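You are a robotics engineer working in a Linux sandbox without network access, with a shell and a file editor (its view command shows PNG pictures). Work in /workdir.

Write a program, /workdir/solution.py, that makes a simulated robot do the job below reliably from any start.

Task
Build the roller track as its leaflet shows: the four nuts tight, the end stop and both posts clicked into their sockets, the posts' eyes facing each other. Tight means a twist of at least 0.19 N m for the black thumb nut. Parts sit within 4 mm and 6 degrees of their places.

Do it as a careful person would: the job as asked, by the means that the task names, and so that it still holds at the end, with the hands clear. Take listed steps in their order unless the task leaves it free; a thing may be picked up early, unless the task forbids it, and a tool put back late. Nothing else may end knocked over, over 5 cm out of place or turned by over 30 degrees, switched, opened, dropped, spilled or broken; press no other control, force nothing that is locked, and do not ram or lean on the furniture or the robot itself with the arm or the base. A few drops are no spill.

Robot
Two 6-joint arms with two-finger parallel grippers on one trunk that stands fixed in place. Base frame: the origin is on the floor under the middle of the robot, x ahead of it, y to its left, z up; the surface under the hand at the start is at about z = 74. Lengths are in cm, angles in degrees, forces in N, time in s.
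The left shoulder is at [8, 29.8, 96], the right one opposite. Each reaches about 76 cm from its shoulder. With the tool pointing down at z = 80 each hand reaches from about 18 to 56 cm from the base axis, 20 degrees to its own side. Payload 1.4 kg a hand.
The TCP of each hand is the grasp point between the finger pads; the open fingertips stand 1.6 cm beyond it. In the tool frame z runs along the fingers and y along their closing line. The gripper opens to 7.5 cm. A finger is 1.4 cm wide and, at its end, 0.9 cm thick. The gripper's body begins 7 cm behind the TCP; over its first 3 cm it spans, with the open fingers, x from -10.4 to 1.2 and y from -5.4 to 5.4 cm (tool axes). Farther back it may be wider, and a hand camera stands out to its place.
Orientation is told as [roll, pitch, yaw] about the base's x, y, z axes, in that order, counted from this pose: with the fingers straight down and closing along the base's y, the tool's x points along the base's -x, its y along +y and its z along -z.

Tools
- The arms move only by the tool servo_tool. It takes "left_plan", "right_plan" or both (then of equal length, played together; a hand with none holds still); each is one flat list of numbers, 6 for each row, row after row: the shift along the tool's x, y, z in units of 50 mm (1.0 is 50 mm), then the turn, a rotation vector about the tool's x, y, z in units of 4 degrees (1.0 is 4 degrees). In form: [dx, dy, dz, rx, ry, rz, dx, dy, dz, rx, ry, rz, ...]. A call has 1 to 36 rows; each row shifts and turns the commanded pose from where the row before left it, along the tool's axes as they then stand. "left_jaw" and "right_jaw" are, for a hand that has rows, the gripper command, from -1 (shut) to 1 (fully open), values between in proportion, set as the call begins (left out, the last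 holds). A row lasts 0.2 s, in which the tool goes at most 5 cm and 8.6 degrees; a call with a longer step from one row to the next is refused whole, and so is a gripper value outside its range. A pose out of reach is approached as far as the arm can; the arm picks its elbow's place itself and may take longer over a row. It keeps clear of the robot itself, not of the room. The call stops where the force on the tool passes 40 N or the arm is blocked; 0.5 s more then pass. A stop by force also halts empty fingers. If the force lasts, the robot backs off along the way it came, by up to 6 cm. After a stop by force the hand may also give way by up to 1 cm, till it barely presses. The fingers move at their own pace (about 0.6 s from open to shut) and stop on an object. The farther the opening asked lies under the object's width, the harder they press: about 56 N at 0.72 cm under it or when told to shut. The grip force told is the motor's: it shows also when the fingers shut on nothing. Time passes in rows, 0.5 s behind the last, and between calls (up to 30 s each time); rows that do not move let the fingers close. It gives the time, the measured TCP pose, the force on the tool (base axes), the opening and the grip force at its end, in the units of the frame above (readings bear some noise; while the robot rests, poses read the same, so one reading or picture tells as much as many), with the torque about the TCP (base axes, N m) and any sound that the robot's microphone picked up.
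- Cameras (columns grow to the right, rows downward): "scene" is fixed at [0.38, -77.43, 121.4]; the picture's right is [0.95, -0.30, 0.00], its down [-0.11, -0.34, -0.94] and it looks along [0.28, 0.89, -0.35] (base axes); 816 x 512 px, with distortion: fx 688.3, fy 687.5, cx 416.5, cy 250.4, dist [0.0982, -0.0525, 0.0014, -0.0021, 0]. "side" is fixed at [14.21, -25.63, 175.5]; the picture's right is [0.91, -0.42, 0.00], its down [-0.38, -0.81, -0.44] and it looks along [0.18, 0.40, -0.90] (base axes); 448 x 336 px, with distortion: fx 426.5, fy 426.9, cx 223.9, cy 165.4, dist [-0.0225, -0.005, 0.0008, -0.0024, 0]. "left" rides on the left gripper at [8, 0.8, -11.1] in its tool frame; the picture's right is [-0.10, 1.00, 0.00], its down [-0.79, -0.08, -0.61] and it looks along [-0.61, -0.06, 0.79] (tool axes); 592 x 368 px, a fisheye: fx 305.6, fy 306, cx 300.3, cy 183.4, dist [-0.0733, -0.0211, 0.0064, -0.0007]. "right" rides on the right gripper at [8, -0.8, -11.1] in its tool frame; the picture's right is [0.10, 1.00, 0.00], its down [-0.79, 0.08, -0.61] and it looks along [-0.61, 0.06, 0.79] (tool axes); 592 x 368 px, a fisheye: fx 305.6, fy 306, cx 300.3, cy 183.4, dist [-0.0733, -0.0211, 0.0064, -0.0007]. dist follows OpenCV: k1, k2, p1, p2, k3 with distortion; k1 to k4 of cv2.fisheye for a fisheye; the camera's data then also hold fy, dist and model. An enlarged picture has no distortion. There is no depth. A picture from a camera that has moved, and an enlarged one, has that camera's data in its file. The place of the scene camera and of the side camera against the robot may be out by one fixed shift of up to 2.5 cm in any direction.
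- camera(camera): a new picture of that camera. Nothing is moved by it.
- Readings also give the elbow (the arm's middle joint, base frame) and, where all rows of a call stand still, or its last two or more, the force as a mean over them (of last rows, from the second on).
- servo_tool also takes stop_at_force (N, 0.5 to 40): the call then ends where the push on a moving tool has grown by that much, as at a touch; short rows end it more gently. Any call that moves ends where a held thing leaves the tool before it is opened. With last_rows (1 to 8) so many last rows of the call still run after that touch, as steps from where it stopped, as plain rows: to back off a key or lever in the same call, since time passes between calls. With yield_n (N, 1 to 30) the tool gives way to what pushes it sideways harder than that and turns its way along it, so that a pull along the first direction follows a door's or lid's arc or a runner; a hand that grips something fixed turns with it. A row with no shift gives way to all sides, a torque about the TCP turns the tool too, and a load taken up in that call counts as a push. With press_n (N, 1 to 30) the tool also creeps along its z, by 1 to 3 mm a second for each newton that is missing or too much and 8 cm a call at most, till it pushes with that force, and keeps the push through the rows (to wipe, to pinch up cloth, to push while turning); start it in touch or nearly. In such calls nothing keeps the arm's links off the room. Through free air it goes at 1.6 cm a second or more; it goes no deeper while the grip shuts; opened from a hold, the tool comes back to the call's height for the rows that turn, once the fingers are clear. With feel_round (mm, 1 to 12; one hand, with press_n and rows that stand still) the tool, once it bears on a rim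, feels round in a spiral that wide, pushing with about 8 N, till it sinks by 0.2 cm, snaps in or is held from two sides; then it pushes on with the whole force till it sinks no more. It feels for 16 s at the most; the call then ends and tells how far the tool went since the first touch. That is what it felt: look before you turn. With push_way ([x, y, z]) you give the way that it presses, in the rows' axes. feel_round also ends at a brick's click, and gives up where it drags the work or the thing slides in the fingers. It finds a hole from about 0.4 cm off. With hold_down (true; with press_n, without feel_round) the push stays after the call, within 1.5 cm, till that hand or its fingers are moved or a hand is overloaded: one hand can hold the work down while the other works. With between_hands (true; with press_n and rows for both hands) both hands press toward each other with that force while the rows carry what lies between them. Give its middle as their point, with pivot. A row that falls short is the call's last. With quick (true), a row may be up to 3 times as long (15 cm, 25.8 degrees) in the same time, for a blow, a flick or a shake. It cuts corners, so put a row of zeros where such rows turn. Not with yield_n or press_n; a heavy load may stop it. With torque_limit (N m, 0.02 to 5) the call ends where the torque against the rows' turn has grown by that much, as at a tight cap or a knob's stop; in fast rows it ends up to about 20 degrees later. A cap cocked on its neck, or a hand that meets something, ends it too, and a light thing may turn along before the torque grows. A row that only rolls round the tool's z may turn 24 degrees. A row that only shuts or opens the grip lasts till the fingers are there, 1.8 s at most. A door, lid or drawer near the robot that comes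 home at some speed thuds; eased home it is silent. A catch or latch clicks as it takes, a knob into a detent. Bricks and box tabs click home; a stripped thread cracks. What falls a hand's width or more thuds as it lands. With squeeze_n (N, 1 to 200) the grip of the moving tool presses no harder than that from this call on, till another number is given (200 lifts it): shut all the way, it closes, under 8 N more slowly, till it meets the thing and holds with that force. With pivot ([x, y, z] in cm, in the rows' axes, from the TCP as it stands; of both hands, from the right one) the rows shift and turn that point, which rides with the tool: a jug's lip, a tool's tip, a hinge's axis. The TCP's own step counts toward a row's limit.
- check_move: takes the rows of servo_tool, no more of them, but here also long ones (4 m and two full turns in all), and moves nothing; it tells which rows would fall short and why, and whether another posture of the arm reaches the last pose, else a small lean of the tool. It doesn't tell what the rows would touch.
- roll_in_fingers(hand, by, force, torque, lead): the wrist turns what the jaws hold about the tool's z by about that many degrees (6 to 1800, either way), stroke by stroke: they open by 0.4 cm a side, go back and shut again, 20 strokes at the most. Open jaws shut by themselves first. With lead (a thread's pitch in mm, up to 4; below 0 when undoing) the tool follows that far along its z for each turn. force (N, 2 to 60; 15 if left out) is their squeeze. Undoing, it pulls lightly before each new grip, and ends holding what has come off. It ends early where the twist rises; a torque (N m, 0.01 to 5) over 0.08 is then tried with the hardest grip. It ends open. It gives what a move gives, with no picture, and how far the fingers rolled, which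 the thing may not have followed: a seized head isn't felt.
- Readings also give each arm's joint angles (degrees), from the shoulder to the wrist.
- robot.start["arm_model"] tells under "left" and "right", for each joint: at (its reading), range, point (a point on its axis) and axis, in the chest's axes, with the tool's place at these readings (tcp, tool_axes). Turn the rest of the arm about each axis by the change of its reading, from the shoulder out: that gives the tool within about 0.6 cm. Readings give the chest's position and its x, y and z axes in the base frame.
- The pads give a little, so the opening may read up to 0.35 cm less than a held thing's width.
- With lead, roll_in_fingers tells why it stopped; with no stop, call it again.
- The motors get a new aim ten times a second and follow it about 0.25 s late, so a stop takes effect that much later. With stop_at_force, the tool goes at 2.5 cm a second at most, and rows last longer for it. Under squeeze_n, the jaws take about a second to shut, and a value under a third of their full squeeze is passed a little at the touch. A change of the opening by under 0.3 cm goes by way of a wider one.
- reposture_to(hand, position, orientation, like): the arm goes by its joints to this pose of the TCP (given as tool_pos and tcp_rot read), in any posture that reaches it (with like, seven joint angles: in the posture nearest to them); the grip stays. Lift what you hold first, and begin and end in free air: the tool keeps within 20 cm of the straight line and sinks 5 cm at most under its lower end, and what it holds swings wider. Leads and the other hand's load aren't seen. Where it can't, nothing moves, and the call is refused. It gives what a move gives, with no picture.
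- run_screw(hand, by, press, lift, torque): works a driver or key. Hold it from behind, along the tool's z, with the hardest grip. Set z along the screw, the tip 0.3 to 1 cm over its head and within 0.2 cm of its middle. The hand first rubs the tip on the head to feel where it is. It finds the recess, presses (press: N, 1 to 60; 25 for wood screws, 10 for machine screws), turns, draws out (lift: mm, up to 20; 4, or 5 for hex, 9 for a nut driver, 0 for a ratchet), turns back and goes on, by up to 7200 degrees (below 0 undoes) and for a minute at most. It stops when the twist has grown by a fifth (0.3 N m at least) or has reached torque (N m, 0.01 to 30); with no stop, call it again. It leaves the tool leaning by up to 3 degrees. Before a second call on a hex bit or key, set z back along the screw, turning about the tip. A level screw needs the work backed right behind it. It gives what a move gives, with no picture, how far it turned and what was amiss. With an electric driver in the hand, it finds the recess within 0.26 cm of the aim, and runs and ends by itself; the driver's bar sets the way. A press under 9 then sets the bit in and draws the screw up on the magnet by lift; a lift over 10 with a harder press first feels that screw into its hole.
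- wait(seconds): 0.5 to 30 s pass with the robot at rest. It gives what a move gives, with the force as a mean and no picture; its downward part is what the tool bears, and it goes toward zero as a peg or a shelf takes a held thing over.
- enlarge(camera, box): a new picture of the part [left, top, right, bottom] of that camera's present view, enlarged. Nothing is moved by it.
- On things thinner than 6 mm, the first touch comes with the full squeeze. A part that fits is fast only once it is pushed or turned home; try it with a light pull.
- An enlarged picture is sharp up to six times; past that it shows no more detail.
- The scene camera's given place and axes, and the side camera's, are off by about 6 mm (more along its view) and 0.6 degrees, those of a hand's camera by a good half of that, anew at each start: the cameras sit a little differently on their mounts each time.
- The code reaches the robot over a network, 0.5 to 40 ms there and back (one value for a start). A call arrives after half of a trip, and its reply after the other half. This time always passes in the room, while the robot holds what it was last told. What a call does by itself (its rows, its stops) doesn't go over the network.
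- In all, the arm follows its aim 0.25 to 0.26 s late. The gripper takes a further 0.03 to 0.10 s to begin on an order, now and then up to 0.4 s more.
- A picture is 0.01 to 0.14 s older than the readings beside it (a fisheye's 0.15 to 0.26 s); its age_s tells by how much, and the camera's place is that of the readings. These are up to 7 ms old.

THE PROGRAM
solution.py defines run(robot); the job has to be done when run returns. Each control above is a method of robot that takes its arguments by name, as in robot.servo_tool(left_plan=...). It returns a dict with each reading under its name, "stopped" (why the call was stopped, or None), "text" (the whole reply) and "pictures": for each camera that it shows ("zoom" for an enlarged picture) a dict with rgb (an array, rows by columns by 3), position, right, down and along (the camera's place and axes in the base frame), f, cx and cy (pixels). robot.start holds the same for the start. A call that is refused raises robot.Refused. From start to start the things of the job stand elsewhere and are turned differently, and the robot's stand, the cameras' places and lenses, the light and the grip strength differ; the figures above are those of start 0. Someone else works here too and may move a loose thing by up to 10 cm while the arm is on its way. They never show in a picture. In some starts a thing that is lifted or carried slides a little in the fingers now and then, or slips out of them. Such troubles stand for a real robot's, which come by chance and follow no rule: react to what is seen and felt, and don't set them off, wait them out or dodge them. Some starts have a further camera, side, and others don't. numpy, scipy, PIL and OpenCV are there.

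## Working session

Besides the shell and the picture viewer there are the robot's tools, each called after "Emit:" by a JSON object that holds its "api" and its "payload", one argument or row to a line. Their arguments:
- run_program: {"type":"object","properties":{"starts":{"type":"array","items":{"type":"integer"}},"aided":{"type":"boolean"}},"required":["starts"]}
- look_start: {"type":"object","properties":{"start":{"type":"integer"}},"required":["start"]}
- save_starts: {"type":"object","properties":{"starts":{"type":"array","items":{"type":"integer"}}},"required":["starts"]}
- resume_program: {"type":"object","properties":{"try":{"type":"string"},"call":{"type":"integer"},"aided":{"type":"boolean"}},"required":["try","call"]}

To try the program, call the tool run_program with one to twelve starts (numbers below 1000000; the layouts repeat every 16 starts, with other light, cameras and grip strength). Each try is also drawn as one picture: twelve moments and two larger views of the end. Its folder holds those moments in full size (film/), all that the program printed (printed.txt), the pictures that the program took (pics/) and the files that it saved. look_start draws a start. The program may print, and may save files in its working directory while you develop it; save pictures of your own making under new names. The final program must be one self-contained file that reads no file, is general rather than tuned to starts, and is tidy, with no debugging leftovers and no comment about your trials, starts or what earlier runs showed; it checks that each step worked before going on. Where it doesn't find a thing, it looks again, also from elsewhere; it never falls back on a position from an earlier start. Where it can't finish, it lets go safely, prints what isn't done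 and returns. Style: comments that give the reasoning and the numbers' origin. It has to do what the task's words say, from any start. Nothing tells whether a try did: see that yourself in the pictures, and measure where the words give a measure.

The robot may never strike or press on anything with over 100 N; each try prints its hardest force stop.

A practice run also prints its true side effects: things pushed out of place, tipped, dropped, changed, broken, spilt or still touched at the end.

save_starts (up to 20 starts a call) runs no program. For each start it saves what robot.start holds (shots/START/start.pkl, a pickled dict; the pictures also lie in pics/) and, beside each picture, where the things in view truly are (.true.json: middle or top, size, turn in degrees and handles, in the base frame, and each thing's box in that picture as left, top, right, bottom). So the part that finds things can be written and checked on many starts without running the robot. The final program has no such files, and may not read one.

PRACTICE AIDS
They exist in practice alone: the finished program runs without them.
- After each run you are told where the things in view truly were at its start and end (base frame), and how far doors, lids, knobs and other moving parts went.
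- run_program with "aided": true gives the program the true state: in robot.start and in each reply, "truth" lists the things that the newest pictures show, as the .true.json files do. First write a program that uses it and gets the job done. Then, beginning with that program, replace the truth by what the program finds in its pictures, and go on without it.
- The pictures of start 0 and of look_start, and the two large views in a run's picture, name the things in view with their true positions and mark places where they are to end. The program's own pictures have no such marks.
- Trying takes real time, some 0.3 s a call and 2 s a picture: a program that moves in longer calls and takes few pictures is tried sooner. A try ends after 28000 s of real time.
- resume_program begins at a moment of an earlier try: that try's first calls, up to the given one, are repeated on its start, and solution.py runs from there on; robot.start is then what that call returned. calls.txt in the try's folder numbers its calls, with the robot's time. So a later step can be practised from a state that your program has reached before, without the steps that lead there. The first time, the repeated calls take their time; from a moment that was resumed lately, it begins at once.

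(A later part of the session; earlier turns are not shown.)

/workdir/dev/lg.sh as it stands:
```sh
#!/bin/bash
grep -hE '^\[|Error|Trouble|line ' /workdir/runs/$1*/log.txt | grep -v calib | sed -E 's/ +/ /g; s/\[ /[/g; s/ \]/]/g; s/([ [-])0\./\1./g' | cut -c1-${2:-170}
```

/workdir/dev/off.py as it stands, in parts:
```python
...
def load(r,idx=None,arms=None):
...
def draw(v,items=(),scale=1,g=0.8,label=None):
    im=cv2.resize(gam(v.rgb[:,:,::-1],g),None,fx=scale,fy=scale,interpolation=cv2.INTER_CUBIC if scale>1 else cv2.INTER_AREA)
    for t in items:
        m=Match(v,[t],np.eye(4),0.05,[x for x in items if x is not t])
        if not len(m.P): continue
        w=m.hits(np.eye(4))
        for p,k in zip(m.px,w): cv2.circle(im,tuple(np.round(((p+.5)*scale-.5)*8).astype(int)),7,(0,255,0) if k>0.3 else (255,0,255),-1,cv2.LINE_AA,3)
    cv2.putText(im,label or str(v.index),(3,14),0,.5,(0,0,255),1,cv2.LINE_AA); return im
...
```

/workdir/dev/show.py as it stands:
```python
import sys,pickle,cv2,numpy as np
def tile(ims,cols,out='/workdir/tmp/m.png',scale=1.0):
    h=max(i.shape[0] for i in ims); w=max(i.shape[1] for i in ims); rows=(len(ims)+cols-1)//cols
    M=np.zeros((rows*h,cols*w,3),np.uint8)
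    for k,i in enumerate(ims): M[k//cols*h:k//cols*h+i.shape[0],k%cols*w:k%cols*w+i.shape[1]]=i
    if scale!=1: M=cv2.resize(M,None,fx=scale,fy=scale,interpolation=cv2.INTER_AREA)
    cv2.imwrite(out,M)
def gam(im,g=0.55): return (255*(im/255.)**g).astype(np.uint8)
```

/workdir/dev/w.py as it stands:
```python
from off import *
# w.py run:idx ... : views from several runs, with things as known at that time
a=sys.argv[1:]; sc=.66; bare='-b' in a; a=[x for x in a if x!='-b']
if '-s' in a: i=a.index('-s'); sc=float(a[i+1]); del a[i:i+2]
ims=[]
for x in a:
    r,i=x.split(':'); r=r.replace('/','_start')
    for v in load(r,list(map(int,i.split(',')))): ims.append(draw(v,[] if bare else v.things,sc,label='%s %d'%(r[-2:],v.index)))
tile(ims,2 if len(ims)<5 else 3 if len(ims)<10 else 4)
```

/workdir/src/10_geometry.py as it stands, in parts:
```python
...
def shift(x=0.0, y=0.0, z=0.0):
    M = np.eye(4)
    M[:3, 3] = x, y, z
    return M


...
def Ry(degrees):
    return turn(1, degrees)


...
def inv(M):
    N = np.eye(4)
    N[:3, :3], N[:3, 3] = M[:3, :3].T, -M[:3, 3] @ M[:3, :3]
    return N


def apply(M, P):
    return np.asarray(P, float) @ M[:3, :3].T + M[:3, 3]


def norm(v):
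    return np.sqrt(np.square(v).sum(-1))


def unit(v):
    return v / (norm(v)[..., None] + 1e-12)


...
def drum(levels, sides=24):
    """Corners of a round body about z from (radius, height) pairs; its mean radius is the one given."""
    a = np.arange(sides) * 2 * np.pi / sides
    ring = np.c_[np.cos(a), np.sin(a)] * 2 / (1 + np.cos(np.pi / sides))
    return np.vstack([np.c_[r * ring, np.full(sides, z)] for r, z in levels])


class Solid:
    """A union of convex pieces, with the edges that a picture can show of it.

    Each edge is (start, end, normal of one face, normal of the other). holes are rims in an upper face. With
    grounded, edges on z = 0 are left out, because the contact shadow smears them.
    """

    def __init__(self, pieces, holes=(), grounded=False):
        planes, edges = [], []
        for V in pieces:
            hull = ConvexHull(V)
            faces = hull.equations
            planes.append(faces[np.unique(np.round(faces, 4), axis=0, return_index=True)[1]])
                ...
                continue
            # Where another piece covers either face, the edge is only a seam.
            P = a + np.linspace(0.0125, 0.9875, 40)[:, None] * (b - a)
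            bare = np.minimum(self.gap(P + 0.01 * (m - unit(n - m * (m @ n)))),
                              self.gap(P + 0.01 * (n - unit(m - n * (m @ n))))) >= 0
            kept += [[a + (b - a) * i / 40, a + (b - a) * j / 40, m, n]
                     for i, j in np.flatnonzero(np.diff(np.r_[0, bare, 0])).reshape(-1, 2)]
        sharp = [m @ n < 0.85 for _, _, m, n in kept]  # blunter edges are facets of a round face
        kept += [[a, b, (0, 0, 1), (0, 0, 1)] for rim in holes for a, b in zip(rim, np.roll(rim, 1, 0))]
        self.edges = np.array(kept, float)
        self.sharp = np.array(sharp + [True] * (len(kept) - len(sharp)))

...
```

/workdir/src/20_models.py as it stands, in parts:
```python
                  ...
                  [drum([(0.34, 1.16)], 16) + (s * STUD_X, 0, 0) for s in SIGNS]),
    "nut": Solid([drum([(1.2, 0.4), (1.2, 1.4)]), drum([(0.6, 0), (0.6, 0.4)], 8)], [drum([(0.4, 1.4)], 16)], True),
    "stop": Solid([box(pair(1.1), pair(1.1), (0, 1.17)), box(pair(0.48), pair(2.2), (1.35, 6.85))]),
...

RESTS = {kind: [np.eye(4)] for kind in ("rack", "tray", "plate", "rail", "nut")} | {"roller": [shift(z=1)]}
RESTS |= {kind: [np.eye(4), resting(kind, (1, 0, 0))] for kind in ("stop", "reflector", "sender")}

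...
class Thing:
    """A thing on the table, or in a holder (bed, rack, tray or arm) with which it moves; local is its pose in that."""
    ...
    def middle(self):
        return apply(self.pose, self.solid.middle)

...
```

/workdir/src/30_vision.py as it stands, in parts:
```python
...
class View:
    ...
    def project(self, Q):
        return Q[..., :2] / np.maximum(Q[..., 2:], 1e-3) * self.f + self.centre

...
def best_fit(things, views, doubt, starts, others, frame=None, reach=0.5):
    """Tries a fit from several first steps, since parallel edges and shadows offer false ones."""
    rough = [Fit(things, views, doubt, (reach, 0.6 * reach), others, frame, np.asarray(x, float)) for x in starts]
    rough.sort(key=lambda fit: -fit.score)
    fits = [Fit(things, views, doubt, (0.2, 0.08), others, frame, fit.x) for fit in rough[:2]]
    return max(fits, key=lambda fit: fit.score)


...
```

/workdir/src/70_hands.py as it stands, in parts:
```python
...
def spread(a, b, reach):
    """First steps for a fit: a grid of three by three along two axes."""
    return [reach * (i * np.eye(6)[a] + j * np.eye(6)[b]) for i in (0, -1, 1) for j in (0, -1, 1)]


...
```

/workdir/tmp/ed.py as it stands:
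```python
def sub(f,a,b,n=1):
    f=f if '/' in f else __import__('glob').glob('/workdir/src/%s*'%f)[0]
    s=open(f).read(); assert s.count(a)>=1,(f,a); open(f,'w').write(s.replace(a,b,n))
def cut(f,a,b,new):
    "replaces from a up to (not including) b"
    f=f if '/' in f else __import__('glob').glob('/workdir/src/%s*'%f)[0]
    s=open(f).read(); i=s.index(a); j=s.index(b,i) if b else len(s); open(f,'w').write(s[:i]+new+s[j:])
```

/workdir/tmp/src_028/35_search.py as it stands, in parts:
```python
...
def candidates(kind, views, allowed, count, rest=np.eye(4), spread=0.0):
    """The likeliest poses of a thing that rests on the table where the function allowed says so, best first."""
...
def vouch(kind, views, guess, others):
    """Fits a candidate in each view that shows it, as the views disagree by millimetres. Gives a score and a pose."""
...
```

```bash
cd /workdir; dev/lg.sh 028_start52 150 | awk '$1>="[1650" && $1<"[1990" && length($1)==7' | grep -vE "miss|watch|off " | head -70; cd dev; python3 w.py 028/52:173,175,176,177,178,182,191,196 028/54:208,210,211,212 -b -s 0.6
```

```text
[1650.9 v170] twist -16.24 -15.38 [.01 .07 .06] 
[1651.8 v170] twist -18.89 -17.25 [-.04 .14 .18] 
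[1652.8 v170] twist -21.54 -19.25 [-.12 .19 .3] 
[1653.7 v170] twist -24.19 -21.23 [-.11 .19 .32] 
[1654.6 v170] twist -26.80 -23.73 [.01 -.32 .37] 
[1655.6 v170] twist -29.41 -26.24 [-.14 .18 .39] 
[1656.5 v170] twist -32.02 -28.88 [-.16 -.1 .45] 
[1656.5 v170] turn 13 -.07 2.36 [.13 .17 1.66] -> .45 [.16 .1 1.72] [-2.2 .6 -1.1] None 
[1659.8 v171] locate bed [-.1 .03 .03 .02 .06 .04] .83 745
[1659.8 v171] placed nut [.05 -.04 .09 -.03 -.64 -.07] .78 150 .12
[1659.8 v171] CHECK nut11 cpu 472
[1659.8 v171] PLAN nut right 2.33 [45.19 -15.07 74.7] [-.13 .11 2.] tilt 6 0 0 [35. 10.5]
[1685.6 v172] locate nut [.4 -.34 -.14 .42 .49 -.] .59 189
[1688.7 v173] locate nut [.05 .05 -.04 .04 .13 -.] .63 294
[1694.5 v173] down [.01 -.07 -.13 .59 .09 -.17] [1.1 .1 6.1]
[1696.4 v173] shut 2.25 55.10 [.04 -.1 -.08 .45 .03 -.16]
[1697.9 v174] grip [-.01 .01 -.01 -.04 .01 .01] [.59 259.] or [. .01 -.03 -.05 .15 .01] [.59 260.]
[1700.9 v174] TROUBLE the nut slipped out of the fingers 
[1700.9 v174] CHECK trouble cpu 489
[1708.2 v176] nut [(0.42, array([43.1, -12.6, 74.])), (0.2, array([29.2, -7.4, 74.])), (0.11, array([30.4, -5.3, 74.]))]
[1708.2 v176] SOUGHT nut [43.11 -12.61 74.7] .02
[1708.2 v176] PLAN nut right 6.44 [43.11 -12.61 74.7] [-.31 -.11 2.04] tilt 12 6 0 [33.5 -4.5]
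[1741.3 v177] locate nut [-.32 -.39 .61 .93 -.3 -.] .43 204
[1744.5 v178] locate nut [-. .04 -.1 .03 -.03 -.] .45 306
[1748.6 v178] down [.04 -.04 .03 -.01 .05 .03] [.8 . -.9]
[1750.4 v178] shut 1.28 55.00 [.06 .03 .08 -.12 -.05 -.05]
[1750.4 v178] TROUBLE the nut is not rightly between the fingers, which shut to 1.3 cm 
[1753.4 v178] CHECK trouble cpu 520
[1759.7 v180] nut [(0.46, array([43. , -12.3, 74.])), (0.18, array([42.8, -13.2, 74.5])), (0.12, array([29.4, -7.7, 74.]))]
[1759.7 v180] SOUGHT nut [42.99 -12.28 74.7] .01
[1759.7 v180] PLAN nut right 7.02 [42.99 -12.28 74.7] [-.16 -.06 2.] tilt 6 6 0 [33.5 -4.5]
[1793.3 v181] locate nut [-.17 -.21 .67 1.43 -.39 -.] .50 203
[1796.6 v182] locate nut [-.03 -.02 -.15 .05 -.03 .] .44 300
[1802.1 v182] down [.05 -.01 .08 .04 .31 .02] [.7 .7 -1.6]
[1803.8 v182] shut 1.25 54.70 [. .09 .03 -.33 -.05 .11]
[1803.8 v182] TROUBLE the nut is not rightly between the fingers, which shut to 1.2 cm 
[1807.3 v182] CHECK trouble cpu 552
[1813.5 v184] nut [(0.5, array([43.2, -12.1, 74.])), (0.49, array([43.2, -12.2, 74.5])), (0.16, array([29.3, -10. , 74.]))]
[1813.5 v184] SOUGHT nut [43.19 -12.15 74.7] .01
[1813.5 v184] PLAN reflector left 2.08 [35.91 -15.04 78.24] [. .2 7.9] tilt 26 0 0 [51.5 9.]
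[1851.8 v185] locate reflector [.13 .17 .31 .61 -.44 .44] .76 314
[1853.9 v186] locate reflector [.2 -.09 .02 .27 -.1 -.08] .78 377
[1859.6 v186] down [.03 .05 .07 -.14 .03 -.41] [.6 -1.5 -.2]
[1861.6 v186] shut 1.90 54.50 [.12 .09 .1 -.19 .1 -.38]
[1863.1 v187] grip [-.06 -.04 -.02 .41 -.54 -.29] [.76 373.] or [-. -.02 -.1 .62 -1.04 -.19] [.78 373.]
[1868.7 v188] grip [-.01 .05 . .33 -.34 -.17] [.77 373.] or [.05 .07 -.08 .46 -.87 -.16] [.79 375.]
[1874.9 v188] set [.48 .16 .12 .22 -.76 .2] [-3.3 2.2 1.6]
[1878.2 v189] locate reflector [-.04 -.14 .16 .04 .51 -.25] .80 292
[1878.2 v189] PLAN nut right 4.33 [43.19 -12.15 74.7] [-.12 -.69 2.05] tilt 26 6 0 [35. 10.5]
[1903.6 v190] locate nut [.16 -.36 .13 .78 .46 .] .56 205
[1906.7 v191] locate nut [.05 -.01 -.08 .06 -.02 -.] .38 318
[1910.9 v191] down [.03 -.1 .01 .18 -.06 -.] [.3 1. .3]
[1912.7 v191] shut 2.19 54.80 [.14 -.14 .05 .16 . .13]
[1914.4 v192] grip [.02 -.07 .02 .01 .03 .03] [.34 287.] or [-.08 .03 .79 .3 -11.46 -.15] [.62 289.]
[1919.7 v193] grip [-.01 .07 . .12 -.04 -.09] [.6 286.] or [-.04 .08 .08 .22 -.57 -.13] [.6 288.]
[1924.5 v193] set [.04 .06 .05 .13 -.25 -.02] [-.2 -.8 .9]
[1927.8 v194] locate nut [.34 -.18 -.04 -.53 .6 -.] .55 205
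[1927.8 v194] PLAN nut left .02 [35.39 10.39 74.71] [. . 1.95] tilt 0 0 0 
[1939.7 v195] locate nut [-.23 -.38 -.24 .14 -.21 -.] .73 189
[1942.7 v196] locate nut [. -.11 -.17 .06 -.09 -.] .65 292
[1949.7 v196] down [.01 -.01 .03 .36 .07 -.16] [.9 -1.7 -1.5]
[1951.7 v196] shut 2.21 55.60 [.01 -.01 .03 .36 .07 -.16]
[1953.2 v197] grip [.01 .12 .01 -.06 .03 .] [.65 263.] or [.01 .12 .01 -.1 .18 .01] [.64 263.]
[1958.4 v198] locate bed [.42 .27 -.13 .28 .36 -.13] .68 635
[1958.4 v199] grip [-.01 .03 -. -.03 -.02 .01] [.56 112.] or [-.02 .04 .09 -.05 -3.35 .] [.61 113.]
[1973.4 v200] locate bed [-.19 -.02 .03 .01 .15 .13] .64 685
[1973.4 v201] grip [. .02 -. -.02 . .] [.56 107.] or [.03 .02 -.04 -.04 -.17 -.] [.57 108.]
[1987.0 v201] landed [.03 -.04 .45 .03 -.04 .44] [-1.2 -.9 -.1]
[1987.0 v202] locate bed [. -.01 -.03 -.19 -.03 -.04] .63 662
[1987.0 v203] grip [.02 .03 .01 -.03 .01 .] [.59 105.] or [.04 .03 .01 -.03 -1.09 -.] [.59 106.]
```

View /workdir/tmp/m.png

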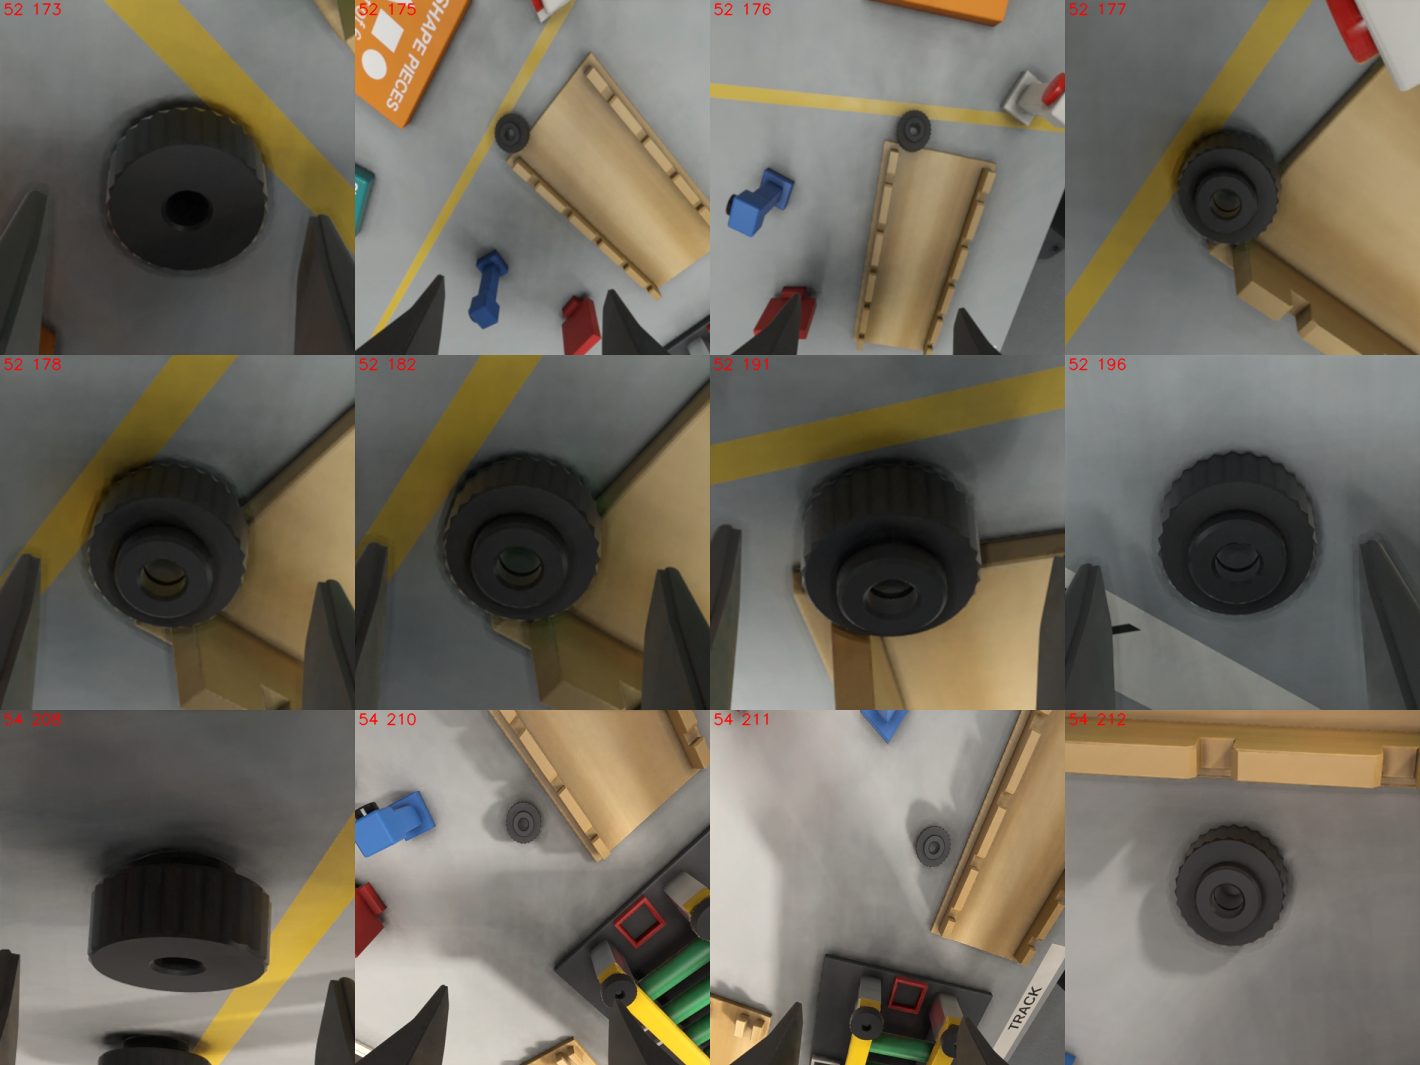

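```bash
cd /workdir; cp -r src tmp/src_031pre; PYTHONPATH=tmp python3 - <<'E'
from ed import *
sub('10','''holes are rims in an upper face. With
    grounded''','''holes are rims in a level face. With
    grounded''')
sub('10','''        kept += [[a, b, (0, 0, 1), (0, 0, 1)] for rim in holes for a, b in zip(rim, np.roll(rim, 1, 0))]''',
'''        kept += [[a, b] + 2 * [(0, 0, 1 if a[2] else -1)] for rim in holes for a, b in zip(rim, np.roll(rim, 1, 0))]''')
sub('20','''    "nut": Solid([drum([(1.2, 0.4), (1.2, 1.4)]), drum([(0.6, 0), (0.6, 0.4)], 8)], [drum([(0.4, 1.4)], 16)], True),''',
'''    "nut": Solid([drum([(1.2, 0.4), (1.2, 1.4)]), drum([(0.68, 0), (0.68, 0.4)], 16)],
                 [drum([(0.4, 1.4)], 16), drum([(0.34, 0)], 16)]),''')
sub('20','''RESTS = {kind: [np.eye(4)] for kind in ("rack", "tray", "plate", "rail", "nut")} | {"roller": [shift(z=1)]}
''','''RESTS = {kind: [np.eye(4)] for kind in ("bed", "rack", "tray", "plate", "rail")} | {"roller": [shift(z=1)]}
RESTS["nut"] = [np.eye(4), shift(-0.9, 0, 1.2) @ Ry(90), shift(z=1.4) @ Ry(180)]  # on its collar, its rim or its top
''')
E
cd dev; cat > n1.py <<'E'
from off import *
LOG=lambda *a:None
def test(run,idx,at=None):
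  for v in load(run,idx):
    c=v.pose; nuts=[t for t in v.things if t.kind=='nut' and t.holder is None and t.middle[2]<76]
    if at is None: t=min(nuts,key=lambda t:norm(v.project(apply(inv(c),t.middle))-v.size/2)); p=t.middle
    else: p=np.array(at); 
    oth=[t for t in v.things if t.kind!='nut']
    o=''; ims=[]
    for k,rest in enumerate(RESTS['nut']):
        C=candidates('nut',[v],lambda P:norm((P-p)[:,:2])<2.5,1,rest)
        if not C: o+=' none'; continue
        f=best_fit([Thing('nut',C[0])],[v],(.4,.4,.1,.2,.2,15 if k==1 else .01),spread(0,1,.3),oth,None,.4)
        s=vouch('nut',[v],C[0],oth)[0]
        o+=' | %.2f x%3d = %3d v%.2f'%(f.score,f.count,f.score*f.count,s); ims.append(draw(v,[Thing('nut',f.pose)],.5))
    print(run,v.index,'d %.0f el %.0f'%(norm(p-c[:3,3]),np.degrees(np.arcsin(unit(c[:3,3]-p)[2]))),o); IM.extend(ims if v.index in SHOW else [])
IM=[];SHOW=(172,177,212,195)
test('028_start52',[140,141,151,152,162,163,172,173]); test('028_start54',[207,208]); print()
test('028_start52',[175,176],(43.1,-12.3,74.7)); test('028_start52',[177,178,181,182,190,191,194,195,196]); test('028_start54',[212,213])
tile(IM,3)
E
python3 n1.py
```

```text
028_start52 140 d 16 el 62  | 0.70 x294 = 204 v0.65 | 0.36 x292 = 105 v0.29 | 0.48 x376 = 179 v0.33
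028_start52 141 d 38 el 24  none none none
028_start52 151 d 16 el 73  | 0.81 x338 = 275 v0.72 | 0.39 x339 = 133 v0.36 | 0.54 x440 = 236 v0.31
028_start52 152 d 19 el 61  none none none
028_start52 162 d 16 el 60  | 0.78 x311 = 243 v0.61 | 0.36 x342 = 124 v0.20 | 0.51 x402 = 206 v0.32
028_start52 163 d 27 el 34  none none none
028_start52 172 d 26 el 65  | 0.58 x189 = 109 v0.42 | 0.26 x185 =  47 v0.16 | 0.39 x241 =  94 v0.28
028_start52 173 d 17 el 55  | 0.62 x297 = 185 v0.45 | 0.34 x209 =  71 v0.16 | 0.46 x379 = 172 v0.35
028_start54 207 d 29 el 31  | 0.64 x211 = 135 v0.53 | 0.35 x229 =  79 v0.26 | 0.49 x233 = 113 v0.44
028_start54 208 d 17 el 21  | 0.67 x330 = 219 v0.47 | 0.32 x486 = 154 v0.21 | 0.49 x338 = 165 v0.46

028_start52 175 d 29 el 78  | 0.43 x 68 =  29 v0.35 | 0.41 x 65 =  26 v0.30 | 0.41 x 87 =  35 v0.33
028_start52 176 d 29 el 83  | 0.52 x 68 =  35 v0.42 | 0.42 x 65 =  27 v0.19 | 0.46 x 88 =  40 v0.43
028_start52 177 d 26 el 58  | 0.42 x194 =  81 v0.37 | 0.37 x189 =  69 v0.28 | 0.40 x249 = 100 v0.37
028_start52 178 d 17 el 48  | 0.45 x290 = 131 v0.39 | 0.29 x333 =  95 v0.22 | 0.38 x371 = 140 v0.28
028_start52 181 d 25 el 64  | 0.47 x196 =  91 v0.43 | 0.35 x210 =  73 v0.24 | 0.47 x248 = 116 v0.43
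028_start52 182 d 17 el 53  | 0.40 x282 = 111 v0.36 | 0.34 x279 =  95 v0.31 | 0.33 x349 = 116 v0.30
028_start52 190 d 26 el 46  | 0.54 x202 = 108 v0.49 | 0.35 x268 =  93 v0.32 | 0.55 x250 = 137 v0.51
028_start52 191 d 17 el 33  | 0.36 x331 = 119 v0.30 | 0.33 x457 = 149 v0.31 | 0.38 x363 = 136 v0.26
028_start52 194 d 20 el 50  | 0.55 x204 = 111 v0.29 | 0.39 x203 =  79 v0.22 | 0.48 x263 = 125 v0.22
028_start52 195 d 25 el 71  | 0.73 x191 = 138 v0.64 | 0.35 x182 =  63 v0.24 | 0.75 x245 = 183 v0.70
028_start52 196 d 16 el 61  | 0.65 x298 = 194 v0.42 | 0.36 x291 = 106 v0.23 | 0.58 x383 = 222 v0.38
028_start54 212 d 25 el 70  | 0.73 x212 = 154 v0.41 | 0.22 x 60 =  13 v0.12 | 0.75 x272 = 203 v0.38
028_start54 213 d 17 el 59  | 0.65 x342 = 223 v0.39 | 0.37 x330 = 123 v0.23 | 0.61 x445 = 270 v0.35
```

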